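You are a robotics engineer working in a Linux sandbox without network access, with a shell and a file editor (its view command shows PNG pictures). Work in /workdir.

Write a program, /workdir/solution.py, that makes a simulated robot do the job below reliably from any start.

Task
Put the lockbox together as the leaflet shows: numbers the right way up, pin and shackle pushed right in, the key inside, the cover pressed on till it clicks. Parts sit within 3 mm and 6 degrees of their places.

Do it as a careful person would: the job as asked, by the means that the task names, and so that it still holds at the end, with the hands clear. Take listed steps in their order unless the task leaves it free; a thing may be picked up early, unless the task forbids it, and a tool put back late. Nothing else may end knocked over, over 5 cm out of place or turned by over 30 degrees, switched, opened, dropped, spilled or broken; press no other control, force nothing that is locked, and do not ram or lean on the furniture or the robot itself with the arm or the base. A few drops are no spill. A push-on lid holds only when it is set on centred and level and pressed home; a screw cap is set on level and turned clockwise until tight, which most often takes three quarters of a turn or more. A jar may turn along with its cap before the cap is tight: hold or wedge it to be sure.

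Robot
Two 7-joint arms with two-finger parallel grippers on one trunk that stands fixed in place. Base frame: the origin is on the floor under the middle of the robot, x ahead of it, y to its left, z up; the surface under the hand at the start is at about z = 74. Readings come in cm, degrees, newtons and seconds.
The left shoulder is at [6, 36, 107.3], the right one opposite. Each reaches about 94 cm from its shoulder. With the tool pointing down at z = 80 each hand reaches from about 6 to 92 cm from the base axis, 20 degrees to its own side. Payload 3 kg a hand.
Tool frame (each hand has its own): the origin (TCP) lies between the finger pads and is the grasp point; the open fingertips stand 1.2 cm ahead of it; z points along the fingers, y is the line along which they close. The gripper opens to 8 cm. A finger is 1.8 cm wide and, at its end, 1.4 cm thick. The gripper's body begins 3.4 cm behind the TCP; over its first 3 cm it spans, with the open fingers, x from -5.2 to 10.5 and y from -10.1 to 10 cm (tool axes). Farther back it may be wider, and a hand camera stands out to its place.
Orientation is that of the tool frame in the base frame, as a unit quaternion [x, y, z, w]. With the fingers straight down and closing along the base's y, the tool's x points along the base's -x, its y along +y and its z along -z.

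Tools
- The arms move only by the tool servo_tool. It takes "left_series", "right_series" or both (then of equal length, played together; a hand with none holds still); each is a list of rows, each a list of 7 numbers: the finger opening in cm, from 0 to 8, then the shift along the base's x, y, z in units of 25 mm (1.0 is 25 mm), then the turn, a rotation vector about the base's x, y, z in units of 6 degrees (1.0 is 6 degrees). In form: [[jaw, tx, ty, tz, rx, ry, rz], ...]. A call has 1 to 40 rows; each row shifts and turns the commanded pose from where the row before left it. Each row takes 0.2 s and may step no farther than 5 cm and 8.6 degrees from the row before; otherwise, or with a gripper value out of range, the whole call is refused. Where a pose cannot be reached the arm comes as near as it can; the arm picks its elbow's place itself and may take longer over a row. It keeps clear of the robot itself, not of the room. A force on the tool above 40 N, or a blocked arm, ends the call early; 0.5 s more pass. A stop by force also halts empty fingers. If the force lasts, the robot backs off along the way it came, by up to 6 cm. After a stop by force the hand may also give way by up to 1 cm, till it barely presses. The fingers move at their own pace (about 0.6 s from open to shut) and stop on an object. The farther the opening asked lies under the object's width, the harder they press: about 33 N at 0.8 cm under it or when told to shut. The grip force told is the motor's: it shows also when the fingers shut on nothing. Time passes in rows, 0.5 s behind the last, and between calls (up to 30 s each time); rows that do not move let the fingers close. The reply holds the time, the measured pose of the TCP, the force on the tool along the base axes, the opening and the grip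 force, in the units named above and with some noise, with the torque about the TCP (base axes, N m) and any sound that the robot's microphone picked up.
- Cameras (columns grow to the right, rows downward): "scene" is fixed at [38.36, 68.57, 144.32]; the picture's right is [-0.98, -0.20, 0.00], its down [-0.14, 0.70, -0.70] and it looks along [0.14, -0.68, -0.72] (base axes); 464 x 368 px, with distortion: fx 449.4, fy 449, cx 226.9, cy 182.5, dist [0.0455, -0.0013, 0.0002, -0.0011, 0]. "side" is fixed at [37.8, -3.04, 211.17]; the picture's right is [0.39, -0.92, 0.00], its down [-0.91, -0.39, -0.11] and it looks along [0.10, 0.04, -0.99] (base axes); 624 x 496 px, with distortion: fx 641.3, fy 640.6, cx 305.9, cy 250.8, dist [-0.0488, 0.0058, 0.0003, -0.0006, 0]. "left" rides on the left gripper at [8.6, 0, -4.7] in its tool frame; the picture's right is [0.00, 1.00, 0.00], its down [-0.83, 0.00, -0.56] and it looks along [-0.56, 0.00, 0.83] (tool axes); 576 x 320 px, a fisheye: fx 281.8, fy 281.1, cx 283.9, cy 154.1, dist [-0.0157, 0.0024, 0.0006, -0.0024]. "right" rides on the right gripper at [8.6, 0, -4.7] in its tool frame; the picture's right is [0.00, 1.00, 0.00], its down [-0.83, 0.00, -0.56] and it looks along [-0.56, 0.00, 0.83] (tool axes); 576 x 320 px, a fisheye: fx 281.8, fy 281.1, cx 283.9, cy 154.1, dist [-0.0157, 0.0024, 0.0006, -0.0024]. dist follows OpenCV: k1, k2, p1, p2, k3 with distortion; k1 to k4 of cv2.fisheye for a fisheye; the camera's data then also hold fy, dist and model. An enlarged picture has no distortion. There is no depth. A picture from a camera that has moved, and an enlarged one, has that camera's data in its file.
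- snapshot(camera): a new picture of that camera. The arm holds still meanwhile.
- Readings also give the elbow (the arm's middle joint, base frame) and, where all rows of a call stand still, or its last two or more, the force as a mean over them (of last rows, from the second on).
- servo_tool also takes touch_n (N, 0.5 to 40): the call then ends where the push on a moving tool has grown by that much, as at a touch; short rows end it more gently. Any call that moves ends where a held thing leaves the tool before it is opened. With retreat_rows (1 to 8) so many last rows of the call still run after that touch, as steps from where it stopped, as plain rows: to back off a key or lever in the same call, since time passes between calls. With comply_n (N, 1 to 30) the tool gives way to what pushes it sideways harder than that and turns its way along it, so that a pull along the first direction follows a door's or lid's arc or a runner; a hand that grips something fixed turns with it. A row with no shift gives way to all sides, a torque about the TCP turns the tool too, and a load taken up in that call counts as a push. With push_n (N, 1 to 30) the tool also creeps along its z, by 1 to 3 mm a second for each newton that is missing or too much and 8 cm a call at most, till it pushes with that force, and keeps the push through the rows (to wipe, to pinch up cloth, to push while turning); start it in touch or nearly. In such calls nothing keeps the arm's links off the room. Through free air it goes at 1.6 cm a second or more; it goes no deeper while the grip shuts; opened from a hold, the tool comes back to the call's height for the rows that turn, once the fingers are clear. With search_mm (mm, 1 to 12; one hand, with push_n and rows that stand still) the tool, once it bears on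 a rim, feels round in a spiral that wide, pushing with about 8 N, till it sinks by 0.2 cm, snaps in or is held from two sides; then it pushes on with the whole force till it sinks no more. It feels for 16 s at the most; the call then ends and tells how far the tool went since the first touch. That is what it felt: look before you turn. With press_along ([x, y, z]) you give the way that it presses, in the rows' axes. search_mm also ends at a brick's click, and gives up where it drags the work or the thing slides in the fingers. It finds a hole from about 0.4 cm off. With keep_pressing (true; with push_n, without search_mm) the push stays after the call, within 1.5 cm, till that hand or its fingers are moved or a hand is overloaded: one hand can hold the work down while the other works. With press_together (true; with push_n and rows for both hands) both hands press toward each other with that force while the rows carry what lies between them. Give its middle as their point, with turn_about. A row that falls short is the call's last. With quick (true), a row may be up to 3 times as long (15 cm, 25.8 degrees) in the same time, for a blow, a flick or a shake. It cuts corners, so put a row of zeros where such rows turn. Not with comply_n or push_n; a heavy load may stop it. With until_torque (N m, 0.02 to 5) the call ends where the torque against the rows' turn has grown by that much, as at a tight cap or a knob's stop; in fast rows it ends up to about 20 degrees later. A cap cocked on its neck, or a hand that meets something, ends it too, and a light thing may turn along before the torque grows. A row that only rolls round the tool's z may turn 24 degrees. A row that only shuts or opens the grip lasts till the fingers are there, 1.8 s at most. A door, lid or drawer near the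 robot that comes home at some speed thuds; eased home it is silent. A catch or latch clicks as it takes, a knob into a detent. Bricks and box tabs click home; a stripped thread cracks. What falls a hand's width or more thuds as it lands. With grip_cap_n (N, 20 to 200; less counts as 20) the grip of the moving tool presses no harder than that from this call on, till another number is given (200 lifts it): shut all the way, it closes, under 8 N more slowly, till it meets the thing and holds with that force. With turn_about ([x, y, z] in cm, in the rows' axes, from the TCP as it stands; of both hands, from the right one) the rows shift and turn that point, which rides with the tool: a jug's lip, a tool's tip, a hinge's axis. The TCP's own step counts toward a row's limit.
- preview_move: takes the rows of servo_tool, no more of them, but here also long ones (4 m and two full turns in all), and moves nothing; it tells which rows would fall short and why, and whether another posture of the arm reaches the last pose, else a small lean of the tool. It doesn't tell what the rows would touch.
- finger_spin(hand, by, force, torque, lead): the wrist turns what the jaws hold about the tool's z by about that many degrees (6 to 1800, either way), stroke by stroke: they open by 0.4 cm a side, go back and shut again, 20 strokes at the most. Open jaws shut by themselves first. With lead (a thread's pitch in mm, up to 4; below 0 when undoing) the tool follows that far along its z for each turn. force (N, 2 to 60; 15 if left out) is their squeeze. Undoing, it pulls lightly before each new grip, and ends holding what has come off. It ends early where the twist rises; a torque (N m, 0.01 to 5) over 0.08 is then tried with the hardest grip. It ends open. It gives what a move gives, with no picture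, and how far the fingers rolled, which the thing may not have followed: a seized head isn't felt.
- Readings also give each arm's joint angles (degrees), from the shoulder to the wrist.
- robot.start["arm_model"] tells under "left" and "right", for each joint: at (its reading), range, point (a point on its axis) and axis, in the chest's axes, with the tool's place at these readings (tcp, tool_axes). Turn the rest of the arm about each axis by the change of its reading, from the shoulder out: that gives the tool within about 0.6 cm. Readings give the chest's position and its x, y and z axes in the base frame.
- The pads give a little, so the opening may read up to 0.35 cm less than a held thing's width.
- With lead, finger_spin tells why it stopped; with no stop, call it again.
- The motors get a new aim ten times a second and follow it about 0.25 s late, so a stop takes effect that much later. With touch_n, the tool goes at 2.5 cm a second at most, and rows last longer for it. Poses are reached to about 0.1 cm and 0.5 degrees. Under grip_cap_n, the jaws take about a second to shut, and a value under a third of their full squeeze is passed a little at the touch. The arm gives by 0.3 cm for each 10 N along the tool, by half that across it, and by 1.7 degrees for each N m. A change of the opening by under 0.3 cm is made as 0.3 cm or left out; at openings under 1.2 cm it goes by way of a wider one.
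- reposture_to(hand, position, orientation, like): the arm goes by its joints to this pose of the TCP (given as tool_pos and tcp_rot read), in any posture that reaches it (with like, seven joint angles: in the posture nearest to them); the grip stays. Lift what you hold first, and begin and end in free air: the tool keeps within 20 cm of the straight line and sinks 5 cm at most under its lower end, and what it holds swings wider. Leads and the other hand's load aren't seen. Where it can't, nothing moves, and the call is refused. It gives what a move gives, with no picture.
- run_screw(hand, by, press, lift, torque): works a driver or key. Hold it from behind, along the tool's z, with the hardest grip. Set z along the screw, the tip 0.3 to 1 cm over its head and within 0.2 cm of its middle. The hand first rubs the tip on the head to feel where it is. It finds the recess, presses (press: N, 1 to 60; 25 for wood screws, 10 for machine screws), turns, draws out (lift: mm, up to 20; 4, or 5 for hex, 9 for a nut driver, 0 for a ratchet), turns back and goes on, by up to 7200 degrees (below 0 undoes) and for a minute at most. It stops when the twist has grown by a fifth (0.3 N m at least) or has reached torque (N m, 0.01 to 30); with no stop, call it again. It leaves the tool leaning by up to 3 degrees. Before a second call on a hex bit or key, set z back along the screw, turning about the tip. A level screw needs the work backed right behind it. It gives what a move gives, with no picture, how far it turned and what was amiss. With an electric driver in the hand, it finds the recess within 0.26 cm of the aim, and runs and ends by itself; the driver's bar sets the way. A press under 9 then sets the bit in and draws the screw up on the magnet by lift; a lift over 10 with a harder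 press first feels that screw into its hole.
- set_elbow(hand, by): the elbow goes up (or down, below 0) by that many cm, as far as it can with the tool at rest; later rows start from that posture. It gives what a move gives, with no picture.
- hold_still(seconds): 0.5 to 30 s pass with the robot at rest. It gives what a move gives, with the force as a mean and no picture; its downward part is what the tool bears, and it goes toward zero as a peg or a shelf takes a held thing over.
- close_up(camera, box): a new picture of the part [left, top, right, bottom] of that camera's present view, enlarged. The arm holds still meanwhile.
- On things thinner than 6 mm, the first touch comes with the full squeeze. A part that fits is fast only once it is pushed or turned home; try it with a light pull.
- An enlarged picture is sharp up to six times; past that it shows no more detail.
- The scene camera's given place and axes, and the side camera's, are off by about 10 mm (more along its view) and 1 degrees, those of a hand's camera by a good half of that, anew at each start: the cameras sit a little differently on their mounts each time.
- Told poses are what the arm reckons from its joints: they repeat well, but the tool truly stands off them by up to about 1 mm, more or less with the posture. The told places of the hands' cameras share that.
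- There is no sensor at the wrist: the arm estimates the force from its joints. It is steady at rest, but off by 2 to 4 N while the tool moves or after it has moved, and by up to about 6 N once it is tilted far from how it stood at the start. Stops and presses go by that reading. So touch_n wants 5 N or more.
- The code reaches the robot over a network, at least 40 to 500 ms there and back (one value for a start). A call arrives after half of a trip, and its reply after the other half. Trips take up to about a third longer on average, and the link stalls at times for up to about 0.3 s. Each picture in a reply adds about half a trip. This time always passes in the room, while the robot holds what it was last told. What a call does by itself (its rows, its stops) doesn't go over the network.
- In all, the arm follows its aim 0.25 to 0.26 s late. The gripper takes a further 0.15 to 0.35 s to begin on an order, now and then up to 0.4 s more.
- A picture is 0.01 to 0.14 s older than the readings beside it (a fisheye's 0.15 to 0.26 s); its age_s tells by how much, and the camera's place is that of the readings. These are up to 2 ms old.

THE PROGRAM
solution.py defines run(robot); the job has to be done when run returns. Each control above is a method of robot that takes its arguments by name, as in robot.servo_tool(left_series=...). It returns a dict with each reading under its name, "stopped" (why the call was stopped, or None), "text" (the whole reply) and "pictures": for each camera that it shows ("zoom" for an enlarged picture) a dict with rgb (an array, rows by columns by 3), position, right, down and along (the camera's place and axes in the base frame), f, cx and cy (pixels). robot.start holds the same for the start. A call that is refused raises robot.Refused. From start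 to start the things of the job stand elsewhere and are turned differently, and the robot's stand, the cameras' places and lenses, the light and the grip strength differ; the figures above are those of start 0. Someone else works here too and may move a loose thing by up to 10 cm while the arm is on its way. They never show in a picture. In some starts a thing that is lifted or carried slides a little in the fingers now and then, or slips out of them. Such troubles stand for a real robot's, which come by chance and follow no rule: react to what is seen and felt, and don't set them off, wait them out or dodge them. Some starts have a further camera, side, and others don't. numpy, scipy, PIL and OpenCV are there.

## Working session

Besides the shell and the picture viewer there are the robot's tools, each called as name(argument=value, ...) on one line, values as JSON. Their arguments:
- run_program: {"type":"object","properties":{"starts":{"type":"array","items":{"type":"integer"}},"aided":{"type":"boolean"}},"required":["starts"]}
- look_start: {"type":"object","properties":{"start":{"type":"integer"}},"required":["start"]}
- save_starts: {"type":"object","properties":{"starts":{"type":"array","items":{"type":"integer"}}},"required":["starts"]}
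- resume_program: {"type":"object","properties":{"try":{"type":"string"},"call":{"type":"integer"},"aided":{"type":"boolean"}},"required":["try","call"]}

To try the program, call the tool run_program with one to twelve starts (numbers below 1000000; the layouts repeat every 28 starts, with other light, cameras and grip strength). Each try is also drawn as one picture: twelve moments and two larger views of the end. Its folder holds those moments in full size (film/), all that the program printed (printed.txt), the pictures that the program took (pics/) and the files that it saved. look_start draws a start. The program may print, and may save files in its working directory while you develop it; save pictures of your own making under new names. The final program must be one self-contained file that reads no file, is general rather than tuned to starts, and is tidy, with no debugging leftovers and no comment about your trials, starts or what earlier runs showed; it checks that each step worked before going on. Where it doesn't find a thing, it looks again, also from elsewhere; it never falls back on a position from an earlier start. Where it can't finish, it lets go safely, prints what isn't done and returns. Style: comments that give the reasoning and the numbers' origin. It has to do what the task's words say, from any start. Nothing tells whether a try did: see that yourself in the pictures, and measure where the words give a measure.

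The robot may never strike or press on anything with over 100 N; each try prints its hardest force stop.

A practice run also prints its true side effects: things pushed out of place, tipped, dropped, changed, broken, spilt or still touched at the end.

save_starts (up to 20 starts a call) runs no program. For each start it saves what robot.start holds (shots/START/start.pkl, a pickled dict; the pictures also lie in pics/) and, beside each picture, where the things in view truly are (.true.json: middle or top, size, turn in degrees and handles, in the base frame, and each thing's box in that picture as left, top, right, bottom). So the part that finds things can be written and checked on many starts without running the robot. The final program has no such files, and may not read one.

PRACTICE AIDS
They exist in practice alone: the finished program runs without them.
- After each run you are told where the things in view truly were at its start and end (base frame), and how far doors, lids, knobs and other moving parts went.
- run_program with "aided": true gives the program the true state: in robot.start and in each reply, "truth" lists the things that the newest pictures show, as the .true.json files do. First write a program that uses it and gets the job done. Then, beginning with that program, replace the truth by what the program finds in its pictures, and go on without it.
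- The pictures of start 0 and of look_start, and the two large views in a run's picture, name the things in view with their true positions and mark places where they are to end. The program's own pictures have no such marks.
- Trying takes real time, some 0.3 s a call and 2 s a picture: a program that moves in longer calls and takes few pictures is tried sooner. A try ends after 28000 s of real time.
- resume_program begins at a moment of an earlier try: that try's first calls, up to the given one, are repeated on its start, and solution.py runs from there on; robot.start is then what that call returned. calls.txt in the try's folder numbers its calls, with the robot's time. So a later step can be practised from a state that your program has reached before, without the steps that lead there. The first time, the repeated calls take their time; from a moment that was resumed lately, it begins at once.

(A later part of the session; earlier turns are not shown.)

```bash
cd /workdir; cat src/80_job.py
```

```text
# ---------------------------------------------------------------------------
# The job
# ---------------------------------------------------------------------------

TABLE = 74.0  # about; it is felt before anything is measured
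TOUCH = 6.0  # N; the force reading alone wanders by up to 4 N
MOST_MOVES = 60  # the job takes about twelve


class Job:
    def __init__(self, robot):
        self.robot, self.arms = robot, [Arm(robot, "left"), Arm(robot, "right")]
        self.table, self.felt = TABLE, False
        self.scene, self.surveys = None, 0
        self.done = []  # steps that were seen to have worked
        self.doubted = []  # rests and poses for which a close look didn't find what an overview had shown
        self.mishaps = []  # arms and their poses at which something went wrong
        self.handled = set()  # parts that have been lifted, and so may have fallen
        self.searches = Counter()  # how often a step's part has been missed
        self.move, self.G = None, None  # what is in a hand, and how
        self.glare = None  # by how many degrees a held pin seems to slope more than it does
        self.origin = None  # where that can be put back; None while it sticks in the case's wall
        self.parting = []  # a further overview, of where a hand last lost or gave up a part

    def todo(self):
        return [step for step in STEPS if step not in self.done]

    def planner(self):
        return Planner(self.arms, self.scene, self.todo(), self.mishaps)

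    @contextlib.contextmanager
    def blaming(self, arm, T):
        """If anything but a slip goes wrong meanwhile, the planner learns to shun this pose."""
        try:
            yield
        except Trouble as trouble:
            if not isinstance(trouble, Slip):
                self.mishaps.append((arm, T))
            raise

    # --- getting about

    def travel(self, arm, goal):
        for other in self.arms:
            if other is not arm or (arm.twist() > 45 and not self.move):
                self.park(other)
        with self.blaming(arm, goal):
            self.cross(arm, goal)

    def park(self, arm):
        if gap(arm.T, arm.standby)[0] > 1:
            try:
                self.cross(arm, arm.standby)
            except NoWay:
                # By its joints the arm swings wide, so it first gets as far from everything as it can.
                arm.move(raised(arm.T, max(0, arm.standby[2, 3] - arm.T[2, 3])))
                arm.move(shift(45 - arm.T[0, 3], 0, 0) @ arm.T)
                arm.unwind()
        if arm.twist() > 25:
            arm.unwind()

    def cross(self, arm, goal):
        """Up, across and down, as low as everything on the way allows."""
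        points, carried = np.r_[HAND_POINTS, finger_points(arm.jaw)], []
        if self.move and self.move.arm is arm:
            carried = self.scene.along_with(self.move.thing)
            self.scene.put(self.move.thing, arm.T @ inverse(self.G))
            points = np.r_[points, *(carry(inverse(arm.T) @ t.T, body_points(t.part, 1.0)) for t in carried)]
        heights = self.scene.heights(carried, 1.0) if self.scene else np.full(MAP_SHAPE, self.table)
        for bends in self.routes(arm, goal, carried):
            # The lowest level clears the case, wherever someone may have pushed it.
            for level in (4.5, 6, 9, 16, 29):
                way = [raised(T, max(0, self.table + level - carry(T, points)[:, 2].min()))
                       for T in (arm.T, *bends, goal)]
                if all(clears(carry(T, points), heights) for a, b in zip(way, way[1:]) for T in arm.path(a, b, 2.0)):
                    if arm.reaches(*way, goal):
                        return arm.go(*way, goal, step=2.0 if carried else 4.0)
                    break
        raise NoWay(f"the {arm.name} hand finds no way")

    def routes(self, arm, goal, carried):
        """Lists of poses to go by. A load keeps over bare table where it can: it does no harm there if it falls."""
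        if carried:
            poses = [arm.T, *arm.path(arm.T, goal, 1.0)]
            start, end = ((T @ inverse(self.G))[:3, 3] for T in (arm.T, goal))

            def bends(spots):
                gone = np.cumsum(np.linalg.norm(np.diff([start, *spots, end], axis=0)[:, :2], axis=1))
                turned = [poses[round((len(poses) - 1) * length / gone[-1])] for length in gone[:-1]]
                return [shift(*(spot - (T @ inverse(self.G))[:3, 3])[:2], 0) @ T for spot, T in zip(spots, turned)]

            detours = map(bends, self.scene.detours(carried, start, end))
            yield from itertools.islice((way for way in detours if all(map(arm.comfortable, way))), 0, 12, 3)
        yield []
        # In the middle of its reach an arm has room to turn, away from the leaflet and from the trunk.
        for x in (50, 42):
            yield [shift(x - T[0, 3], 0, 0) @ T for T in (arm.T, goal)]
            yield [shift(x - T[0, 3], 20 * arm.side - T[1, 3], 0) @ T for T in (arm.T, goal)]

    def lower(self, arm, goal, slack, step=0.3, force=TOUCH):
        """Comes down to a pose, feeling its way, and tells whether it got to within slack of it."""
        arm.move(goal, step=step, touch_n=force)
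        if self.move and arm.width < self.move.grip.width - 0.3:
            raise Slip(f"the {self.move.thing.part.name} has slipped")
        return arm.T[2, 3] - goal[2, 3] < slack

    # --- surveying

    def prepare(self):
        for arm in self.arms:
            # The pads need a plain background, and another place gives them another one.
            for place in (arm.standby, shift(8, -12 * arm.side, -4) @ arm.standby):
                if not arm.calibrated:
                    self.travel(arm, place)
                    arm.calibrate()

    def overview(self, arm, x, y, pitch):
        """A wide picture with the camera 38 cm above the table."""
        arm.jaw = 8.0
        T = hand_pose((x, y, 0), 0, pitch)
        self.travel(arm, raised(T, self.table + 38 - (T @ arm.mount)[2, 3]))
        return arm.look_in((124, 0, 444, 300))

    def survey(self):
        """Maps the table, each time from somewhat other places."""
        left, right = self.arms
        aside = (0, 5, -5)[self.surveys % 3]
        self.surveys += 1
        near, ahead = self.overview(left, 36, aside, 30), self.overview(left, 38, 5, -20)
        places = [(left, 58, 0, 15), (left, 70, 17, 8), (left, 58, 28, 15), (left, 36, 28, 30),
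                  (right, 36, -28, 30), (right, 58, -28, 15), (right, 70, -17, 8), *self.parting]
        views = [near]
        for arm, x, y, pitch in places:
            with contextlib.suppress(NoWay):
                views.append(self.overview(arm, x, y + aside, pitch))

        def scene():
            leaflet = find_leaflet(ahead, self.table)
            return Scene(views, leaflet.T if leaflet.score > 0.4 else None,
                         find_near_edge(near, self.table), self.table)

        before, self.scene = self.scene and self.scene.case, scene()
        if not self.felt:
            self.feel_table(right)
            self.scene = scene()
        todo = self.todo()
        if before and todo == STEPS[-1:] and not any(T is before.T for _, T in self.doubted):
            # The cover may have fallen onto the case and hide it. Whether it is still there shows from close by.
            self.scene.add(before)
        else:
            self.scene.find([CASE_STANDING], 1, self.doubted)
        case = self.scene.case
        if not case:
            return
        for step in self.done:
            self.scene.add(Thing(step.part, None, step.at(case.T)))
        tried = [step for step in todo if step.part is todo[0].part and step.part in self.handled]
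        if tried or (todo and self.done):
            self.review(right, tried)
        for part, rests in RESTS.items():
            steps = [step for step in self.todo() if step.part is part]
            # The longer a part is missed, the fainter a likeness is worth a closer look.
            least = LEAST_SCORE * 0.8 ** sum(self.searches[step] for step in steps)
            self.scene.find(rests, len(steps) - len(self.scene.of(part)), self.doubted, least)
            for thing in self.scene.of(part) if part in self.handled - {COVER} else ():
                if thing.rest.lift is not None and self.scene.wood[footprint(*thing.box(), 1.2)].any():
                    self.inspect(self.arms[int(thing.T[1, 3] < 0)], thing)

    def feel_table(self, arm):
        room = self.scene.room(self.scene.heights())
        spots = level_grid(range(36, 60), range(-30, 5), self.table).reshape(-1, 3)
        T = hand_pose(spots[room[cells(spots)].argmax()] + TIP * Z, 0)
        arm.jaw = 2.0
        self.travel(arm, raised(T, 2))
        # Bare fingertips and the table hardly give, so they meet at only 1 mm a second.
        if arm.move(raised(T, -2), step=0.02, touch_n=TOUCH):
            self.table = arm.T[2, 3] - TIP
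        self.felt = True
        arm.go(raised(arm.T, HOVER))

    def around(self, target, first):
        """Brings a hand's camera over a place, then to two of its sides; it yields the arm each time."""
        heights, sides = self.scene.heights(margin=1.0), []
        for pitch in (28, 8, 8):
            for arm, yaw in itertools.product(sorted(self.arms, key=lambda arm: arm is not first), (0, 90, -90, 180)):
                T = arm.aimed(target[:3, 3], 21, yaw_of(target) + yaw, pitch)
                if (yaw, pitch) not in sides and has_room(arm, T, 8.0, heights):
                    sides.append((yaw, pitch))
                    arm.jaw = 8.0
                    with contextlib.suppress(NoWay):
                        self.travel(arm, T)
                        yield arm
                        break

    def inspect(self, first, thing):
        """Tells whether a thing that may have fallen by a block lies on the table, or on the block, or leans on it."""
        scene, rest = self.scene, thing.table_rest
        place, reach = pose(thing.T[:3, 3]), np.array([1, 1, 0]) * max(thing.part.high) + (2.5, 2.5, 1.5)
        views = [arm.look(corners(place, -reach, reach)) for arm in self.around(place, first)]
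        if len(views) > 1:
            found = measure_fallen(thing.part, scene.on_table(thing.T, rest), views, [scene.case.box()])
            self.believe(thing, found)
            level = scene.on_table(found.T, rest)
            propped = found.T[2, 3] > level[2, 3] + 0.3 or gap(found.T, level)[1] > 8
            thing.T, thing.rest = (found.T, ON_WOOD[thing.part]) if propped else (level, rest)

    def believe(self, thing, found):
        if found.score < thing.part.seen:
            self.doubted.append((thing.rest, thing.T))
            raise Trouble(f"the {thing.part.name} isn't where it was seen")

    def review(self, first, steps):
        """Sees whether the parts of these steps are in their places, and notes those that got only part way.
        The earlier ones may have been disturbed, so they are looked at too, unless the cover may hide them."""
        case, scene, covered = self.scene.case, self.scene, STEPS[-1] in steps
        steps = steps if covered else steps + self.done
        views, places, screens = {step: [] for step in steps}, {}, []
        for arm in self.around(case.T @ pose(Y), first):
            screens, correction = screens + arm.fingers(), np.eye(4)
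            if not covered:
                # Each view is tied to the case, which takes out the errors of arm and camera.
                seen = measure(CASE, case.T, arm.look(corners(*case.box(), 1.0)), 0.6, 4, arm.fingers())
                self.believe(case, seen)
                correction = case.T @ inverse(seen.T)
            for step in list(views):
                ends = [step.at(case.T, offset) for offset in ((0, 0, 0), step.way) if offset is not None]
                margin = 2.5 if step.part is COVER else 0.8
                view = arm.look(np.concatenate([corners(T, step.part.low, step.part.high, margin) for T in ends]))
                view.camera = correction @ view.camera
                views[step].append(view)
                places[step], home = find_in_case(step, case.T, views[step], screens)
                if home and (step.part is not COVER or any(arm.clicked for arm in self.arms)):
                    del views[step]
            if not views:
                break
        self.done = [step for step in STEPS if step not in views and step in (*self.done, *steps)]
        scene.things = [thing for thing in scene.things if thing.rest]
        for step in self.done:
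            scene.add(Thing(step.part, None, step.at(case.T)))
        for step in views:
            if places.get(step) is not None:
                scene.add(Thing(step.part, ON_CASE[step.part], places[step]))

    # --- measuring

    def locate(self, arm, thing, radius, screens=()):
        """Measures a thing from where the hand is. Someone may have moved it since it was last seen."""
        view, screens = arm.look(corners(*thing.box(), radius + 0.4)), [*arm.fingers(), *screens]
        if thing.part is COVER:
            found = measure_cover(thing.T, [view], screens)
        else:
            loose = thing.rest.lift is None
            # A flat wheel looks the same at any yaw, so it keeps the one that its grip was planned for.
            angle = 0 if thing.flat else radius * (16 if thing.part is WHEEL else 7)
            found = measure(thing.part, thing.T if loose else self.scene.on_table(thing.T, thing.rest), view, radius,
                            angle, screens + [self.scene.case.box()] * (thing.part is not CASE),
                            LOOSE if loose else FLAT)
        if thing.part is CASE and found.score < 0.75 and found.score < case_reversed(found.T, view, screens):
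            found = Fit(found.T, 0.0)
        self.believe(thing, found)
        if not thing.read:
            thing.read = True
            found = found if digits_upright(view, found.T) > 0 else Fit(found.T @ turn(Z, 180), found.score)
        self.scene.put(thing, found.T)

    def locate_case(self, arm):
        part = self.move.thing.part
        held = arm.T @ inverse(self.G), part.low, (*part.high[:2], 0.35) if part is COVER else part.high
        self.locate(arm, self.scene.case, 0.75, [held])
        return self.scene.case.T

    def check_hold(self, arm):
        """Measures how the part sits in the fingers; it may have slid between the pads."""
        part, grip = self.move.thing.part, self.move.grip
        if abs(arm.width - grip.width) > 0.3:
            raise Slip(f"the {part.name} has slipped")
        view = arm.look(corners(arm.T @ inverse(self.G), part.low, part.high, 1.0))
        found = measure_held(part, arm.T @ turn(Y, self.glare or 0) @ inverse(self.G), view, arm.fingers())
        if found.score < part.seen:
            raise Trouble(f"the {part.name} isn't in the fingers as it was taken")
        if part is PIN and self.glare is None:
            # Only the rod's thickness in the picture tells its slope, and glare adds to that. It takes
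            # a knock to turn the pin in the fingers, so at first it slopes as it did when it was taken.
            self.glare = rotation_vector(inverse(arm.T) @ found.T @ grip.G)[1]
        self.G = inverse(found.T) @ arm.T @ turn(Y, self.glare or 0)
        distance, angle = gap(self.G, grip.G)
        ends = corners(np.eye(4), part.low, part.high)
        sunk = abs((carry(inverse(self.G), ends) - carry(inverse(grip.G), ends))[:, 2]).max()
        # The fingertips reach only 0.3 cm beyond the middle of the shackle's rod,
        # and pass only 0.3 cm from the wheel in the next cradle.
        if (distance > 0.9 or angle > 9 or (part is SHACKLE and sunk > 0.3)
                or (part is WHEEL and (abs(self.G[0, 3]) > 0.24 or angle > 4))):
            raise Slip(f"the {part.name} has slid far in the fingers")
        # One camera judges the height of a thin part less well than the table did that it was taken from.
        if part in (PIN, SHACKLE) and sunk < 0.22:
            self.G = grip.G @ inverse(as_pose(as_six(inverse(self.G) @ grip.G) * (1, 1, 0, 0, 0, 1)))

    # --- taking and setting down

    def approach(self, move):
        hover = raised(move.thing.T @ move.grip.G, HOVER)
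        move.arm.jaw = move.grip.opening
        distance, angle = gap(move.arm.T, hover)
        if distance > 1.5 or angle > 10 or abs(move.arm.width - move.arm.jaw) > 0.2 or not move.thing.read:
            self.travel(move.arm, hover)
            self.locate(move.arm, move.thing, 1.05)

    def close_on(self, arm, thing, grip):
        """From where the hand hovers."""
        if not arm.reaches(raised(thing.T @ grip.G, 3.2), thing.T @ grip.G):
            raise NoWay(f"the {thing.part.name} is out of the {arm.name} hand's reach")
        # A last look with the fingertips just above the part, where the camera errs least.
        free = self.lower(arm, raised(thing.T @ grip.G, 3.2), 0.25, 0.5, 2 * TOUCH)
        if free:
            self.locate(arm, thing, 0.3)
            arm.go(raised(thing.T @ grip.G, 3.1), step=0.5)
        if not (free and self.lower(arm, thing.T @ grip.G, 0.25, 0.4)):
            raise Trouble(f"the fingers were stopped on their way to the {thing.part.name}")
        arm.set_jaw(grip.width - 1 if grip.width > 1.5 else 0)  # 0.8 cm under its width gives the full squeeze
        if abs(arm.width - grip.width) > 0.3:
            arm.set_jaw(grip.opening)
            raise Trouble(f"the fingers didn't close on the {thing.part.name} as they should")

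    def take(self, move):
        arm, thing, grip = move.arm, move.thing, move.grip
        planned = thing.T @ grip.G
        self.approach(move)
        with self.blaming(arm, planned):
            self.close_on(arm, thing, grip)
        goal = thing.T @ grip.G
        # The pads centre the part, but its height in them is what the hand had reached.
        self.G = inverse(thing.T) @ raised(goal, arm.T[2, 3] - goal[2, 3])
        self.move, self.origin, self.glare = move._replace(grip=replace(grip, G=self.G)), thing.T, None
        self.handled.add(thing.part)
        if thing.rest in (ON_CASE[PIN], ON_CASE[SHACKLE]):
            self.unstick(arm, next(step for step in STEPS if step.part is thing.part))
        if self.move:
            arm.go(raised(arm.T, 2.5), step=0.7)

    def unstick(self, arm, step):
        """Levels a part that hangs in its hole. Near home it is pushed on and let go, or else pulled clear."""
        C, out = self.scene.case.T, unit(step.way)
        depth = carry(inverse(C), self.origin[:3, 3]) @ out - step.home[:3, 3] @ out
        self.origin = None
        arm.go(step.at(C, depth * out) @ self.G, step=0.3)
        if self.move.place is None and depth < 1.5 and self.slide_home(arm, step):
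            return self.let_go(self.move.grip.opening)
        start = step.at(self.scene.case.T, step.way + out)
        arm.go(start @ self.G, step=0.4)
        self.origin = self.scene.on_table(start, ON_TABLE[step.part])

    def set_down(self, place):
        arm, thing = self.move.arm, self.move.thing
        self.travel(arm, raised(place @ self.G, 5))
        with self.blaming(arm, place @ self.G):
            if not self.lower(arm, raised(place @ self.G, -0.3 if thing.part is COVER else -0.05), 0.8):
                raise Trouble(f"something is in the way of the {thing.part.name}")
        self.scene.put(thing, place)
        self.let_go(self.move.grip.opening)

    def relocate(self, move):
        thing = move.thing
        self.take(move)
        self.set_down(move.place)
        thing.rest, thing.read = thing.table_rest, move.grip not in STANDING_UP
        self.scene.put(thing, self.scene.on_table(thing.T, thing.rest))

    def drag(self, move):
        """The pads hold a part better than the table does, so it goes along under them."""
        arm, start = move.arm, move.thing.T @ move.grip.G
        arm.jaw = 0.0
        self.travel(arm, raised(start, 4))
        with self.blaming(arm, start):
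            if not self.lower(arm, raised(start, -0.8), 1.3):
                raise Trouble(f"the fingers were stopped on their way to the {move.thing.part.name}")
        self.handled.add(move.thing.part)
        arm.move(pose((move.place - move.thing.T)[:3, 3]) @ arm.T, step=0.3, push_n=TOUCH)
        arm.go(raised(arm.T, 4), step=0.6)
        self.survey()

    def let_go(self, opening):
        arm, self.move = self.move.arm, None
        arm.set_jaw(opening)
        arm.go(raised(arm.T, 3.2), step=0.6)

    # --- the steps

    def insert(self, arm, step):
        offsets = [np.zeros(3), *(sign * feeler for feeler in step.feelers for sign in (1, -1))]
        while self.move:
            # Each push that misses takes the case along a little.
            if not offsets or not self.scene.bears(self.scene.case.T, step):
                raise Trouble(f"the {step.name} doesn't go in")
            # Part and case are measured from one pose, so that the camera's errors mostly cancel.
            self.travel(arm, step.station(self.scene.case.T, self.G) @ self.G)
            self.check_hold(arm)
            (self.put_in if step.way is None else self.push_in)(arm, step, self.locate_case(arm) @ pose(offsets.pop(0)))

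    def install(self, step, move):
        arm, thing = move.arm, move.thing
        self.take(move)
        with self.blaming(arm, step.station(self.scene.case.T, move.grip.G) @ move.grip.G):
            self.insert(arm, step)
        thing.rest, thing.T = None, step.at(self.scene.case.T)
        expected = [*self.done, step]
        self.review(arm, [step])
        for each in expected:
            if each not in self.done:
                raise Trouble(f"the {each.name} isn't in its place")

    def put_in(self, arm, step, C):
        home, over = step.at(C) @ self.G, step.at(C, step.over) @ self.G
        arm.go(over, step=1.5)
        if step.part is WHEEL:
            placed, opening = self.seat(arm, raised(home, 0.05)), 3.3  # the compartment leaves no room to open wider
        elif step.part is KEY:
            # The fingers don't fit into the pocket, so they stop just over it and the key falls its last 1.5 cm.
            placed, opening = self.lower(arm, raised(home, C[2, 3] + TIP + 0.18 - home[2, 3]), 0.3), 3.2
        else:
            placed, opening = self.press_on(arm, home), 3.0
        if placed:
            self.let_go(opening)
        else:
            arm.go(over, step=0.6)

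    def seat(self, arm, home):
        """On a wheel's last centimetre its cradle centres it, which may take more than a touch."""
        self.lower(arm, home, 0.3)
        height = arm.T[2, 3] - home[2, 3]
        return height < 0.3 or (height < 1.1 and self.lower(arm, home, 0.3, 0.15, 2 * TOUCH))

    def push_in(self, arm, step, C):
        start = step.at(C, step.way) @ self.G
        arm.go(raised(start, 3), step=1.5)
        if self.lower(arm, start, 0.3, 0.5):
            arm.go(start, step=0.3)
            origin, self.origin = self.origin, None
            if self.slide_home(arm, step):
                return self.let_go(self.move.grip.opening)
            out = C[:3, :3] @ unit(step.way)
            arm.go(pose(out * ((start - arm.T)[:3, 3] @ out + 0.3)) @ arm.T, step=0.4)
            self.origin = origin

    def slide_home(self, arm, step):
        """Pushes in strokes. The case slides at about 5 N, too little to feel, so it is watched instead:
        it has to stay put until the part is home, and then go along with it."""
        case = self.scene.case
        out = case.T[:3, :3] @ unit(step.way)

        def depth(along=out):
            return (arm.T @ inverse(self.G) - step.at(case.T))[:3, 3] @ along

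        # The camera sees nothing ahead of itself, so the first stroke takes it at least 1.2 cm over the wall.
        before_wall = (carry(inverse(case.T) @ arm.T, arm.mount[:3, 3]) - CASE.high) @ unit(step.way)
        for count, stroke in enumerate((max(1.7, before_wall + 1.2), 2.2, 2.2, 3, 3)):
            last = depth() < stroke
            before, stroke = depth(), depth() + 0.4 if last else stroke
            # Once its tip is in, a part that is held too high would lift the case and carry it along.
            sink = 0.7 * max(depth(Z), 0) if count else 0
            arm.move(pose(-out * stroke - sink * Z) @ arm.T, step=0.2, touch_n=15)
            view = arm.look(corners(*case.box(), 1.0))
            slid = measure_slide(case.T, view, -out, np.arange(-0.3, stroke + 0.3, 0.05), arm.fingers())
            if slid.score < 0.28:  # bare table gives up to 0.24: the tip has met the wall and pushed it out of sight
                self.scene.put(case, pose(out * (depth() - before + 0.5)) @ case.T)
                return False
            self.scene.put(case, slid.T)
            if last or depth() > before - stroke + 0.5:
                return depth() < 0.35
        return False

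    def press_on(self, arm, home):
        """Chamfers under the cover centre it from 1.5 cm above home on, which takes more than a touch. Its catches
        then snap at 18 to 30 N; the robot stops by itself at 40. After each stop the hand eases off."""
        for each in self.arms:
            each.clicked = False
        arm.go(raised(home, 1.8), step=0.5)
        for force in (15, 25, 31, 35):
            arm.move(raised(home, -1.2), step=0.1, touch_n=force)
            if arm.clicked or arm.T[2, 3] - home[2, 3] > 0.75:
                break
        if arm.clicked:
            arm.move(raised(arm.T, 0.1), step=0.1)
        return arm.clicked

    # --- all of it

    def advance(self):
        """Makes one move toward the next step, and tells whether it is worth going on."""
        step = self.todo()[0]
        if self.scene.case and self.leans_on_case(step.part) and self.move_aside(self.scene.case):
            self.survey()
            return True
        if not self.scene.case or not self.scene.of(step.part):
            return self.look_for(step)
        move = self.planner().next_move()
        if not move:
            print(f"there is no way to get at the {step.name}; looking again")
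            self.doubted += [(thing.rest, thing.T) for thing in self.scene.of(step.part)]
            return self.look_for(step)
        if move.grip.width and not move.thing.read:
            self.approach(move)
        elif move.place is None:
            self.install(step, move)
        elif move.grip.width:
            self.relocate(move)
        else:
            self.drag(move)
        return True

    def look_for(self, step):
        """Looks again, from elsewhere and with the things moved aside that a part may lean on or lie under."""
        hiders = [None, *((CASE, COVER) if step.part in self.handled else (COVER, CASE)), None, COVER, None]
        if self.searches[step] == len(hiders):
            print(f"the {step.name if self.scene.case else 'case'} is nowhere that a hand could take it")
            return False
        self.searches[step] += 1
        for thing in self.scene.of(hiders[self.searches[step] - 1]) if self.scene.case else ():
            self.move_aside(thing)
        self.survey()
        return True

    def leans_on_case(self, part):
        """A fallen part that was seen by the case, but doesn't fit there from close by, is likely to lean on it."""
        near = footprint(*self.scene.case.box(), 2.5)
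        return part in self.handled and any(rest.part is part and near[cells(T[:3, 3])] for rest, T in self.doubted)

    def move_aside(self, thing):
        move, near = self.planner().aside(thing), footprint(*thing.box(), 2.5)
        if move:
            self.doubted = [(rest, T) for rest, T in self.doubted if not near[cells(T[:3, 3])]]
            self.relocate(move)
        return move is not None

    def holding(self):
        arm = self.move.arm
        return arm.width > arm.jaw + 0.2 and not arm.lost()

    def withdraw(self):
        """Puts back what is still held, or else down where it is, and lifts the hands clear."""
        if self.move and self.origin is not None and self.holding():
            with contextlib.suppress(Trouble):
                self.set_down(self.origin)
        if self.move:
            arm, grip, aloft = self.move.arm, self.move.grip, self.origin is not None and self.holding()
            self.move, self.parting = None, [(arm, np.clip(arm.T[0, 3], 36, 70), arm.T[1, 3], 25)]
            if aloft and abs(arm.force[2]) < TOUCH:
                arm.move(raised(arm.T, self.table - arm.T[2, 3]), step=0.3, touch_n=TOUCH)
            arm.set_jaw(min(grip.opening, grip.width + 0.35))
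        for arm in self.arms:
            if arm.T[2, 3] < self.table + 10:
                arm.move(raised(arm.T, self.table + 10 - arm.T[2, 3]), step=0.8)

    def work(self):
        surveyed = False
        for _ in range(MOST_MOVES):
            try:
                if not surveyed:
                    self.withdraw()
                    self.prepare()
                    self.survey()
                    surveyed = True
                if not (self.todo() and self.advance()):
                    break
            except (Trouble, self.robot.Refused) as trouble:
                print(f"{trouble}; looking again")
                surveyed = False
        for finish in (self.withdraw, *(functools.partial(self.park, arm) for arm in self.arms)):
            with contextlib.suppress(Trouble, self.robot.Refused):
                finish()


def run(robot):
    job = Job(robot)
    job.work()
    print("not done: " + ", ".join(step.name for step in job.todo()) if job.todo() else "the lockbox is together")
```

```bash
cd /workdir; cat src/40_arm.py; cat src/70_plan.py
```

```text
# ---------------------------------------------------------------------------
# One arm and its camera
# ---------------------------------------------------------------------------

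DOWN = turn(Y, 180)  # fingers down, closing along the base's y, camera on the robot's side
ROW_CM, ROW_DEGREES, MOST_ROWS = 2.5, 6.0, 40  # units and length of a servo_tool call


class Trouble(Exception):
    """A step did not go as it should."""


class Slip(Trouble):
    """A part has moved in the fingers or left them, which may happen anywhere."""


class NoWay(Trouble):
    """A hand can't get to a pose; it has not moved."""


def hand_pose(place, yaw, pitch=0.0):
    """Fingers down, turned by yaw; a positive pitch leans the wrist away from the camera's side."""
    return pose(place) @ turn(Z, yaw) @ turn(Y, pitch) @ DOWN


def lean_and_yaw(T):
    """Splits a tool's orientation into a lean from the vertical and a turn about it."""
    axis = np.cross(-Z, T[:3, 2])
    lean = unit(axis) * math.degrees(math.atan2(np.linalg.norm(axis), -T[2, 2]))
    return lean, yaw_of(turn(lean, -1) @ T @ DOWN)


class Arm:
    def __init__(self, robot, name):
        self.robot, self.name = robot, name
        self.side = 1 if name == "left" else -1
        start = robot.start
        self.shoulder = np.add(start["chest position"], start["arm_model"][name]["point"][0])
        self.lens = start["pictures"][name]
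        self.read(start)
        # The camera's pose on the tool: at first as it is told, which is some millimetres off.
        u, _, vt = np.linalg.svd(np.array([self.lens[axis] for axis in ("right", "down", "along")]).T)
        self.mount = self.told_mount = inverse(self.T) @ pose(self.lens["position"], u @ vt)
        self.calibrated = False
        self.jaw = float(np.clip(self.width, 0, 8))
        self.clicked = False  # whether catches were heard to snap while it moved
        self.standby = hand_pose((33, 46 * self.side, 104), 0)  # beside the work, out of the other arm's way

    def read(self, reply):
        mine = {key[len(self.name) + 1:]: v for key, v in reply.items() if key.startswith(self.name + "_")}
        self.T = pose(mine["tool_pos"], Rotation.from_quat(mine["tcp_rot"]).as_matrix())
        self.width, self.force, self.joints = mine["width"], np.array(mine["force"]), mine["joint angles"]
        self.reply = reply

    # --- moving

    def wind(self, T):
        """About where the last joint stands at a pose; it goes from -119 to 209 on this scale."""
        x, y = T[:2, 3] - self.shoulder[:2]
        return (self.side * (math.degrees(math.atan2(y, x)) - lean_and_yaw(T)[1]) + 135) % 360 - 135

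    def stretch(self, T):
        """Distance from the shoulder to the wrist, which lies 21 cm behind the TCP and 8.8 cm aside."""
        flange = T[:3, 3] - 21 * T[:3, 2] - self.shoulder
        return np.linalg.norm(flange - 8.8 * unit(flange - T[:3, 2] * (flange @ T[:3, 2])))

    def comfortable(self, T):
        # Upper arm and forearm are 71.9 cm long together, and the other arm takes up 24 cm round its shoulder.
        return (-107 < self.wind(T) < 197 and 24 < self.stretch(T) < 70.5
                and math.dist((T[:3, 3] - 21 * T[:3, 2])[:2], self.shoulder[:2] * (1, -1)) > 24)

    def path(self, A, B, step):
        """Poses along the straight way from A to B, turning the way that the last joint allows."""
        (lean_a, yaw_a), (lean_b, yaw_b) = lean_and_yaw(A), lean_and_yaw(B)
        rough = self.side * (self.wind(A) - self.wind(B))
        spin = (yaw_b - yaw_a - rough + 180) % 360 - 180 + rough
        count = max(1, math.ceil(gap(A, B)[0] / step),
                    math.ceil((abs(spin) + np.linalg.norm(lean_b - lean_a)) / min(8.0, 4 * step)))
        return [pose(A[:3, 3] + s * (B[:3, 3] - A[:3, 3])) @ turn(lean_a + s * (lean_b - lean_a))
                @ turn(Z, yaw_a + s * spin) @ DOWN for s in np.arange(1, count + 1) / count]

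    def through(self, goals, step):
        poses = [self.T]
        for goal in goals:
            poses += self.path(poses[-1], goal, step)
        return poses

    def rows(self, poses):
        return [[self.jaw, *((B[:3, 3] - A[:3, 3]) / ROW_CM).tolist(),
                 *(rotation_vector(B @ inverse(A)) / ROW_DEGREES).tolist()]
                for A, B in zip(poses, poses[1:])]

    def reaches(self, *goals):
        """Whether the robot expects to get through these poses, the other arm standing as it does."""
        poses = self.through(goals, 4.0)
        poses = poses[:-1:math.ceil(len(poses) / (MOST_ROWS - 1))] + poses[-1:]
        try:
            return "fall short" not in self.robot.preview_move(**{self.name + "_series": self.rows(poses)})["text"]
        except self.robot.Refused:
            return False

    def send(self, rows, **options):
        """Runs the rows and tells why they were stopped, if they were."""
        for first in range(0, len(rows), MOST_ROWS):
            series = {self.name + "_series": rows[first:first + MOST_ROWS]}
            self.read(self.robot.servo_tool(**series, **options))
            self.clicked |= "snap" in self.reply["text"]
            if self.lost():
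                raise Slip(f"the {self.name} hand has lost what it held")
            if self.reply["stopped"]:
                break
        return self.reply["stopped"]

    def lost(self):
        return "left the tool" in (self.reply.get("stopped") or "")

    def move(self, *goals, step=4.0, **options):
        # The still row at the end lets the arm catch up before it is read.
        return self.send(self.rows(self.through(goals, step) + [goals[-1]]), **options)

    def go(self, *goals, step=4.0):
        """Moves through free air and ends exactly at the last goal."""
        stopped = self.move(*goals, step=step)
        for _ in range(2):
            distance, angle = gap(self.T, goals[-1])
            if stopped or (distance < 0.05 and angle < 0.3):
                break
            stopped = self.move(goals[-1], step=min(step, 1.0))
        if stopped or gap(self.T, goals[-1])[0] > 0.5:
            raise Trouble(f"the {self.name} hand didn't get where it was sent ({stopped or 'out of reach'})")

    def twist(self):
        """Straight moves wind the first and the third joint up against each other, a little more each time."""
        return abs(self.joints[2])

    def unwind(self):
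        self.read(self.robot.reposture_to(
            hand=self.name, position=self.standby[:3, 3].tolist(), like=[0, -45, 0, 160, 0, 60, 0],
            orientation=Rotation.from_matrix(self.standby[:3, :3]).as_quat().tolist()))

    def set_jaw(self, width, **options):
        self.jaw = float(width)
        self.send(self.rows([self.T] * 3), **options)

    # --- looking

    def fingers(self):
        return [(self.T, *box) for box in finger_boxes(self.width)]

    def look(self, points):
        """An enlarged picture that shows these points, as far as the camera sees them."""
        seen = carry(inverse(self.T @ self.mount), points)
        off_axis = np.arctan2(np.linalg.norm(seen[:, :2], axis=1), seen[:, 2])
        pixels = unit(seen[:, :2]) * off_axis[:, None] * self.lens["f"] + (self.lens["cx"], self.lens["cy"])
        size = np.array(self.lens["rgb"].shape[1::-1])
        # An enlargement is sharp up to six times, so a smaller box gains nothing.
        half = np.clip(np.ptp(pixels, axis=0) / 2, size[0] / 12, 170)
        half = np.minimum(half, size / 2)
        middle = np.clip((pixels.min(0) + pixels.max(0)) / 2, half, size - half)
        return self.look_in(np.r_[middle - half, middle + half])

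    def look_in(self, box):
        reply = self.robot.close_up(camera=self.name, box=[int(v) for v in box])
        return View(reply["pictures"]["zoom"], self.T, self.mount)

    def calibrate(self):
        """Finds the camera's true place in the hand from the finger pads, seen at two openings."""
        views, models = [], []
        for width in (8.0, 2.5):
            self.set_jaw(width)
            for side in (1, -1):
                view = self.look(corners(self.T @ shift(0, side * (width / 2 + 0.6), 0), -np.ones(3), np.ones(3), 0.7))
                view.camera = self.told_mount
                views.append(view)
                models.append(pad_edges(self.width))
        # It is typically off by 0.3 cm across its view and by 0.8 along it; five times that is searched.
        moves = self.told_mount @ grid((1.5, 0.15), (1.5, 0.15), (4, 0.15), 0, 0, 0) @ inverse(self.told_mount)
        rough = search(models, np.eye(4), views, moves, blur=0.12).T
        pads = fit(models, rough, views, (1, 1, 1, 0.6, 0.6, 0.6), reach=0.15)
        pads = fit(models, pads.T, views, (1, 1, 1, 0.6, 0.6, 0.6), reach=0.05, prior=rough)
        if pads.score > 0.6:  # the true place gives over 0.85, a wrong one under 0.4
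            self.mount, self.calibrated = inverse(pads.T) @ self.told_mount, True

    def aimed(self, target, distance, yaw, pitch=0.0):
        """The tool's pose that has the target in the middle of the picture."""
        T = hand_pose((0, 0, 0), yaw, pitch)
        return pose(target - carry(T @ self.mount, Z * distance)) @ T


# ---------------------------------------------------------------------------
# Planning: which arm takes what, in which grip, and where it goes
# ---------------------------------------------------------------------------

HOVER = 8.0  # from this far above a grip the camera has the part in the middle of its picture
ELBOW_ROOM = 3.0  # left round what is set down: a finger and its way to open


@dataclass(frozen=True, eq=False)
class Grip:
    G: np.ndarray  # the tool's pose in the part's frame
    width: float  # of the part between the pads
    opening: float
    cost: float  # 0 if the part can go into the case in this grip
    settle: np.ndarray = field(default_factory=lambda: np.eye(4))  # from how the part is to lie to how it is let go


def grips(at, yaws, width, opening, cost=0):
    """Upright grips with the TCP at `at`, and leaning ones whose fingertips come just as far down."""
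    for yaw in yaws:
        for lean in (0, 12, -12, 24, -24, 36, -36):
            rise = TIP * (math.cos(math.radians(lean)) - 1) + 0.9 * abs(math.sin(math.radians(lean)))
            yield Grip(at @ hand_pose((0, 0, rise), yaw, lean), width, opening, cost + abs(lean) / 12)


def over_pin(x):
    """Upright over a point of a pin that lies on its head and its tip, the fingertips just off the table."""
    return shift(x, 0, 0) @ turn(Y, 3.3) @ shift(0, 0, TIP + 0.09 - carry(PIN_LYING.lift, x * X)[2])


def standing_up(yaw):
    """A flat wheel is taken with the hand leaning one way and let go with it leaning the other way, each as far
    as the hand clears the table. It is then 11 degrees short of upright, and would take 21 to fall back."""
    G = inverse(WHEEL_FLAT.lift) @ turn(Z, yaw) @ hand_pose((0.32, 0, 1.57), 0, 48)
    return Grip(G, 3.0, 4.4, 1, pose(0.15 * Z, (hand_pose((0, 0, 0), 0, -31) @ inverse(G))[:3, :3]))


STANDING_UP = [standing_up(yaw) for yaw in range(0, 360, 20)]
# If the hand has no room to lean so far, the wheel is first carried as it lies to where it has.
CARRYING_FLAT = [replace(grip, settle=inverse(WHEEL_STANDING.lift) @ WHEEL_FLAT.lift)
                 for grip in grips(inverse(WHEEL_FLAT.lift) @ shift(0, 0, TIP + 0.1), range(0, 360, 30), 3.0, 4.2, 3)]
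GRIPS = {
    # Over its centre of mass, beside the pin's head once that is in the way, or above a block that stands close by.
    CASE: [grip for y, z, cost in ((0.3, -1.2, 0), (2.6, -1.2, 2.5), (-2.2, -1.2, 3), (0.3, 0.12, 3.5))
           for grip in grips(shift(0, y, z), (90, -90), 7.8, 8.0, cost)],
    # Between the case's other wheels there is room for the fingers only on a wheel's rim.
    WHEEL: [*grips(shift(0, 0, 0.65), (0, 180), 3.0, 4.0), *grips(shift(0, 0, 0.65), (90, -90), 1.2, 2.2, 1)],
    # Pin and shackle go in with the camera on the case's side, where it sees both. The pin's head
    # is taken so far out that the fingers clear the case when it is home.
    PIN: [*grips(over_pin(4.15), (0,), 1.2, 2.4), *grips(over_pin(4.15), (180,), 1.2, 2.4, 1),
          *grips(over_pin(0), (0, 180), 0.46, 1.6, 3), *grips(over_pin(-2), (0, 180), 0.46, 1.6, 4)],
    SHACKLE: [*grips(shift(0, 1.2, 0.9), (90,), 5.1, 6.3), *grips(shift(0, 1.2, 0.9), (-90,), 5.1, 6.3, 1),
              *grips(shift(0, -0.5, 0.9), (90, -90), 5.1, 6.3, 1), *grips(shift(0, -2.2, 0.9), (90, -90), 5.1, 6.3, 2)],
    KEY: [*grips(shift(-1.56, 0, 1.15), (0, 180), 2.5, 3.6)],
    COVER: [*grips(shift(0, -2.67, 1.75), (0, 180), 1.25, 3.0)],
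}
# Above these points of a part the shut fingertips can bear on it.
BEARINGS = {KEY: [(-1.56, 0, 0)], PIN: [(3.8, 0, 0), (-2, 0, 0)], WHEEL: [(0, 0, 0)],
            SHACKLE: [(0, 3.75, 0), *((x, y, 0) for x in (LEG, -LEG) for y in (1, -3))]}


@dataclass(frozen=True, eq=False)
class Step:
    name: str
    part: Part
    home: np.ndarray  # the part's pose in the finished case
    over: tuple  # from there to where it is clear of the case's top
    feelers: tuple  # if it is stopped, it is tried this far off, in turn: about as far as its place takes it from
    way: np.ndarray = None  # from home to where a part that is pushed in from the side starts

    def at(self, C, offset=(0, 0, 0)):
        return C @ pose(offset) @ self.home

    def station(self, C, G):
        """Where the part is held while it and the case are measured: beside the case, where it stands
        out against the table. The camera is then over the case, or leans so as to see it."""
        if self.way is None:
            beside = -np.sign(G[0, 0]) * (CASE.high[0] + self.part.high[0] + 1.1)
            return self.at(C, self.over + (beside - self.home[0, 3]) * X)
        return self.at(C, self.way + self.over) @ G @ turn(Y, 30) @ inverse(G)


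# In the leaflet's order. Pin and shackle start with their tips 0.5 cm before the wall.
STEPS = [*(Step(f"wheel {k + 1}", WHEEL, pose(AXLE + x * X), (0, 0, 3.9), (0.12 * X,)) for k, x in enumerate(CRADLES)),
         Step("pin", PIN, pose(AXLE + 0.85 * X), (0, 0, 4.5), (0.18 * Z, 0.18 * Y, 0.35 * Z), 8.1 * X),
         Step("shackle", SHACKLE, shift(0, 8.5, -1.82), (0, 0, 4.5), (0.18 * Z, 0.18 * X, 0.35 * Z), 3.95 * Y),
         Step("key", KEY, shift(0, -5.1, -1.25), (0, 0, 3.2), ()),
         Step("cover", COVER, np.eye(4), (0, 0, 3.3), (0.12 * X, 0.12 * Y))]


def find_in_wall(step, C, views, screens):
    """A pin or shackle, and how far it is from home. If it was let go on its way in, it sags about the mouth
    of its hole, at most till it meets the table. None if it rather lies on the table before the hole."""
    part, out, length, found = step.part, unit(step.way), max(step.way), []
    models, walls = [part.edges], [(CASE.low, CASE.high)]
    if part is SHACKLE:
        # No single guise of it holds in every light.
        models, walls = [shiny_edges, SHINING.edges, shackle_edges, knob_edges], WALLS
    screens = [*screens, *((C, *wall) for wall in walls)]

    def best(T, frame, moves):
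        own = inverse(frame) @ T
        merit = np.mean([merits(mounted(model, own), frame, views, moves, part.channel, 0.06, screens)
                         for model in models], 0)
        return Fit(frame @ moves[merit.argmax()] @ own, merit.max())

    mouth = C @ pose(np.where(out, CASE.high, step.home[:3, 3])) @ turn(Z, 90 * out[1])
    fall = step.home[2, 3] - CASE.low[2] - part.high[2]
    for depth in np.arange(-0.15, length - 0.5, 0.1):
        level = step.at(C, depth * out)
        lever = corners(inverse(mouth) @ level, part.low, part.high)[:, 0].max()
        sag = min(3 + 9 * depth, math.degrees(fall / lever) + 1) / 2
        found.append((best(level, mouth, turn(Y, sag) @ grid(0, 0, 0, 0, (sag, 1.5), (sag / 2, 1.5))), depth))
    hanging, depth = max(found, key=lambda candidate: candidate[0].score)
    before = step.at(C, step.way + (0, 0, CASE.low[2] - step.home[2, 3])) @ ON_TABLE[part].lift
    lying = best(before, before, grid((1.5, 0.12), (1.5, 0.12), 0, 0, 0, (12, 2)))
    return (hanging.T, depth) if hanging.score > max(0.25, lying.score) else (None, length)


def find_on_case(home, views, screens):
    """The cover. If it slipped on its way in from the side, it lies on the case, or from 4 cm off leans on it."""
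    found = Fit(home, 0.0)
    for x in sorted(1.2 * np.arange(-6, 7), key=abs):
        height, slope = (min(abs(x) / 3, 0.8), 0) if abs(x) < 4 else (-0.6, math.copysign(30, x))
        if found.score < 0.7:
            found = best_fit([found, measure_cover(home @ shift(x, 0, height) @ turn(Y, slope), views, screens)])
    return found


def find_in_case(step, C, views, screens):
    """Where a step's part is in or on the case (None if it isn't seen there), and whether that is its place."""
    home, view = step.at(C), views[-1]
    if step.part is WHEEL:
        # In its cradle a wheel has about 0.15 cm of play. Upright digits give over 0.4, an empty cradle about 0.
        return None, max(digits_upright(view, home @ shift(x, 0, 0)) for x in (-0.15, 0, 0.15)) > 0.22
    if step.part is KEY:
        screens = [*screens, *((C, *wall) for wall in WALLS)]
        return None, contrast(KEY, measure(KEY, home, view, 0.45, 12, screens).T, view, screens) > 0.4
    if step.part is COVER:
        T, score = find_on_case(home, views, screens)
        distance, angle = gap(T, home)
        return (T, distance < 0.45 and angle < 3) if score > 0.6 else (None, False)
    T, depth = find_in_wall(step, C, views, screens)
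    return T, depth < 0.2  # the task allows 0.3 cm


# place: where the thing is to end on the table, or None if it goes into the case. A grip of no width drags it there.
Move = namedtuple("Move", "cost thing arm grip place")


def has_room(arm, T, opening, heights, for_fingers=None):
    """Whether a hand can come down to a pose."""
    return (arm.comfortable(T) and arm.comfortable(raised(T, HOVER)) and clears(carry(T, HAND_POINTS), heights)
            and clears(carry(T, finger_points(opening)), heights if for_fingers is None else for_fingers))


def cheapest(moves):
    return min(moves, key=lambda move: move.cost, default=None)


class Planner:
    """Finds the next move for the steps that are left. It moves nothing."""

    def __init__(self, arms, scene, steps, mishaps):
        self.arms, self.scene, self.steps, self.mishaps = arms, scene, steps, mishaps
        # By the time of a step, the parts of the earlier ones no longer lie about.
        self.spaces, gone = {}, scene.along_with(scene.case)
        for step in steps:
            gone = gone + scene.of(step.part)
            self.spaces[step] = scene.heights(gone)

    def faults(self, arm, T):
        """How often something went wrong for an arm at a pose or above it."""
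        return sum(who is arm and math.dist(T[:2, 3], where[:2, 3]) < 1.5 and gap(T, where)[1] < 8
                   for who, where in self.mishaps)

    def cost(self, arm, T):
        """An arm likes a pose in the middle of its reach."""
        return abs(arm.stretch(T) - 45) / 50 + 1.5 * self.faults(arm, T)

    def picks(self, thing, without=()):
        if self.scene.covered(thing, without):
            return []
        heights, beside = self.scene.heights(without), self.scene.heights([thing, *without], unpropped=thing)
        return [Move(grip.cost + self.cost(arm, thing.T @ grip.G), thing, arm, grip, None)
                for arm in self.arms for grip in (STANDING_UP + CARRYING_FLAT if thing.flat else GRIPS[thing.part])
                if has_room(arm, thing.T @ grip.G, grip.opening, heights, beside)]

    def fitters(self, step, C):
        """The arms and grips with which a step can be done on a case at C, but for those that failed there twice."""
        heights = self.spaces[step]
        poses = [step.at(C)] if step.way is None else [step.at(C, step.way * s) for s in (1, 0, 0.5, 0.25, 0.75)]
        if not all(self.scene.top[cells(T[:3, 3])] and clears(carry(T, body_points(step.part, 0.5)), heights)
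                   for T in poses):
            return []
        return [(arm, grip) for arm in self.arms for grip in GRIPS[step.part] if not grip.cost
                and all(has_room(arm, T @ grip.G, grip.opening, heights) for T in [*poses, step.station(C, grip.G)])
                and self.faults(arm, step.station(C, grip.G) @ grip.G) < 2]

    def site_cost(self, C, picks):
        """How many parts would have to change grips for a case at C; None if a step can't be done there."""
        cost = 0
        for step in sorted(self.steps, key=lambda step: step.way is None):
            fitters = self.fitters(step, C)
            if not fitters or not self.scene.bears(C, step) or (step.way is not None and self.crowds(step, C)):
                return None
            cost += sum(not any((move.arm, move.grip) in fitters for move in moves)
                        for thing, moves in picks.items() if thing.part is step.part) / (3 if step.part is WHEEL else 1)
        return cost

    def crowds(self, step, C):
        """Whether what this step leaves standing out of the case would be too near to a later part."""
        taken = footprint(step.at(C), step.part.low, step.part.high, ELBOW_ROOM - 0.5)
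        return any(taken[cells(carry(thing.T, grip.G[:3, 3]))] for later in self.steps[self.steps.index(step) + 1:]
                   for thing in self.scene.of(later.part) for grip in GRIPS[later.part][:1])

    def places(self, thing, near):
        """Poses on bare table with room all round, the nearest first; the ways into the case stay free."""
        scene, rest = self.scene, ON_TABLE[thing.part]
        heights = scene.heights(scene.along_with(thing))
        for step in self.steps:
            if step.way is not None and thing.part is not CASE:
                heights[footprint(step.at(scene.case.T, step.way), step.part.low, step.part.high)] = np.inf
        room = scene.room(heights)
        outline = np.concatenate([carry(inverse(thing.T) @ other.T, body_points(other.part, 1.0))
                                  for other in scene.along_with(thing)])
        spots = level_grid(range(30, 72, 2), range(-40, 41, 2), scene.table).reshape(-1, 3)
        turns = [turn(Z, yaw_of(thing.T) + yaw) @ rest.lift for yaw in sorted(range(-180, 180, 15), key=abs)]
        for spot in sorted(spots, key=lambda spot: np.linalg.norm(spot[:2] - near)):
            if room[cells(spot)] > ELBOW_ROOM:
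                for T in (pose(spot) @ turned for turned in turns):
                    if room[cells(carry(T, outline))].min() > ELBOW_ROOM:
                        yield T

    def relocation(self, thing, near, judge=lambda T: 0):
        """The best way to set a thing down elsewhere; judge gives a place's cost, or None if it won't do."""
        picks, moves = sorted(self.picks(thing), key=lambda move: move.cost), []
        heights = self.scene.heights(self.scene.along_with(thing))
        for T in self.places(thing, near) if picks else ():
            cost = judge(T)
            pick = None if cost is None else next(
                (m for m in picks if has_room(m.arm, T @ m.grip.settle @ m.grip.G, m.grip.opening, heights)), None)
            if pick and (pick.grip not in CARRYING_FLAT or self.room_to_stand_up(T @ pick.grip.settle, heights)):
                T = T @ pick.grip.settle
                cost += self.cost(pick.arm, T @ pick.grip.G) + np.linalg.norm(T[:2, 3] - near) / 20
                moves.append(pick._replace(cost=pick.cost + cost, place=T))
                if len(moves) == 60:
                    break
        return cheapest(moves)

    def room_to_stand_up(self, T, heights):
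        """In several grips, as the wheel won't come to lie exactly at T."""
        return sum(has_room(arm, T @ grip.G, grip.opening, heights) for arm in self.arms for grip in STANDING_UP) > 2

    def clearing(self, thing):
        """A way to move a neighbour that keeps the fingers from a thing."""
        for other in sorted(self.scene.things, key=lambda other: gap(other.T, thing.T)[0]):
            if other.rest and other is not thing and self.picks(thing, self.scene.along_with(other)):
                move = self.case_move() if other.part is CASE else self.aside(other)
                if move:
                    return move
        return None

    def aside(self, thing):
        """A way to set a thing down well clear of where it is."""
        taken = footprint(*thing.box(), ELBOW_ROOM)

        def judge(T):
            if taken[cells(carry(T, body_points(thing.part, 1.0)))].any():
                return None
            return self.site_cost(T, {}) if thing.part is CASE else 0

        return self.relocation(thing, np.array([45.0, thing.T[1, 3]]), judge)

    def dragging(self, thing):
        """A way to draw a thing into the open under the shut fingertips, if that gives it clearly more room."""
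        scene, part, moves = self.scene, thing.part, []
        free = thing.rest is ON_WOOD[part] or (thing.rest.lift is not None and not thing.rest.propped)
        if part not in BEARINGS or not free or scene.covered(thing, ()):
            return None
        heights, outline = scene.heights([thing], 0.1), carry(thing.T, body_points(part, 0.5))
        room, ways = scene.room(heights), level_grid(range(-9, 10), range(-9, 10), 0.0).reshape(-1, 3)
        lengths = np.linalg.norm(ways, axis=1)
        rooms = np.array([room[cells(outline + share * ways[:, None])].min(1) for share in np.linspace(0, 1, 12)])
        gains = np.minimum(rooms[-1], ELBOW_ROOM + 0.5) - rooms[0] - 0.1 * lengths
        gains *= rooms.min(0) > np.minimum(rooms[0], 0.3) - 0.3
        half = part.high[0] if thing.flat else part.high[2]
        for top in carry(thing.T, BEARINGS[part]) + half * Z:
            # Pressed on top of a block, it might take the block along, so it then goes only a little way.
            high = top[2] > scene.table + 2 * half + 0.7
            best = (gains * (lengths < (3.2 if high else np.inf))).argmax()
            beside = scene.heights([thing], 0.1, thing) if high else heights
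            for arm, yaw, (x, y) in itertools.product(self.arms, range(0, 360, 30), (
                    (0, 0), (0.6, 0), (-0.6, 0), (0, 0.9), (0, -0.9))) if gains[best] > 0.8 else ():
                T = hand_pose(top + TIP * Z, yaw) @ shift(x, y, 0)
                if all(has_room(arm, pose(share * ways[best]) @ T, 0.0, heights, beside) for share in (0, 0.5, 1)):
                    clearance = room[cells(corners(T, (-0.9, -1.45, 0), (0.9, 1.45, 0)))].min().clip(0, 0.8)
                    cost = self.cost(arm, T) + math.hypot(x, y) + 2 * (high - clearance)
                    grip = Grip(inverse(thing.T) @ T, 0, 0, 0)
                    moves.append(Move(cost, thing, arm, grip, pose(ways[best]) @ thing.T))
        return cheapest(moves)

    def free_picks(self):
        """How each loose thing could be taken, were the case and the other wheels out of the way."""
        return {thing: self.picks(thing, self.scene.along_with(self.scene.case) + self.scene.of(WHEEL))
                for thing in self.scene.things if thing.rest}

    def case_move(self):
        picks = self.free_picks()
        # Both arms work well in front of the robot's middle.
        return self.relocation(self.scene.case, np.array([44.0, 0.0]), lambda C: self.site_cost(C, picks))

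    def next_move(self):
        case, step = self.scene.case, self.steps[0]
        if self.site_cost(case.T, {}) is None:
            return self.case_move() or self.clearing(case)
        if self.steps == STEPS:
            # Moving the empty case once may save several parts a change of grip.
            move = self.case_move()
            if move and move.cost + 0.5 < self.site_cost(case.T, self.free_picks()):
                return move
        things, fitters = self.scene.of(step.part), self.fitters(step, case.T)
        for thing in things:
            # Where two grips have failed, the map is wrong about the room.
            failures = sum(gap(where, thing.T)[0] < 5 for _, where in self.mishaps)
            move = failures % 3 == 2 and thing.table_rest is not WHEEL_STANDING and self.dragging(thing)
            if move:
                return move
        # A part from the table is taken more exactly than one that has fallen onto a block.
        direct = cheapest(move._replace(cost=move.cost + self.cost(move.arm, step.at(case.T) @ move.grip.G)
                                        + 3 * (thing.rest is ON_WOOD[step.part]))
                          for thing in things for move in self.picks(thing) if (move.arm, move.grip) in fitters)
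        if direct and direct.cost < 3:
            return direct
        for thing in things:
            heights = self.scene.heights([thing])
            move = self.relocation(thing, np.array([48.0, (thing.T[1, 3] + case.T[1, 3]) / 2]), lambda T: min(
                (self.cost(arm, T @ grip.G) for arm, grip in fitters
                 if has_room(arm, T @ grip.G, grip.opening, heights)), default=None))
            if move:
                return move
        last_resorts = (way(thing) for way in (self.clearing, self.dragging) for thing in things)
        return direct or next(filter(None, last_resorts), None)
```

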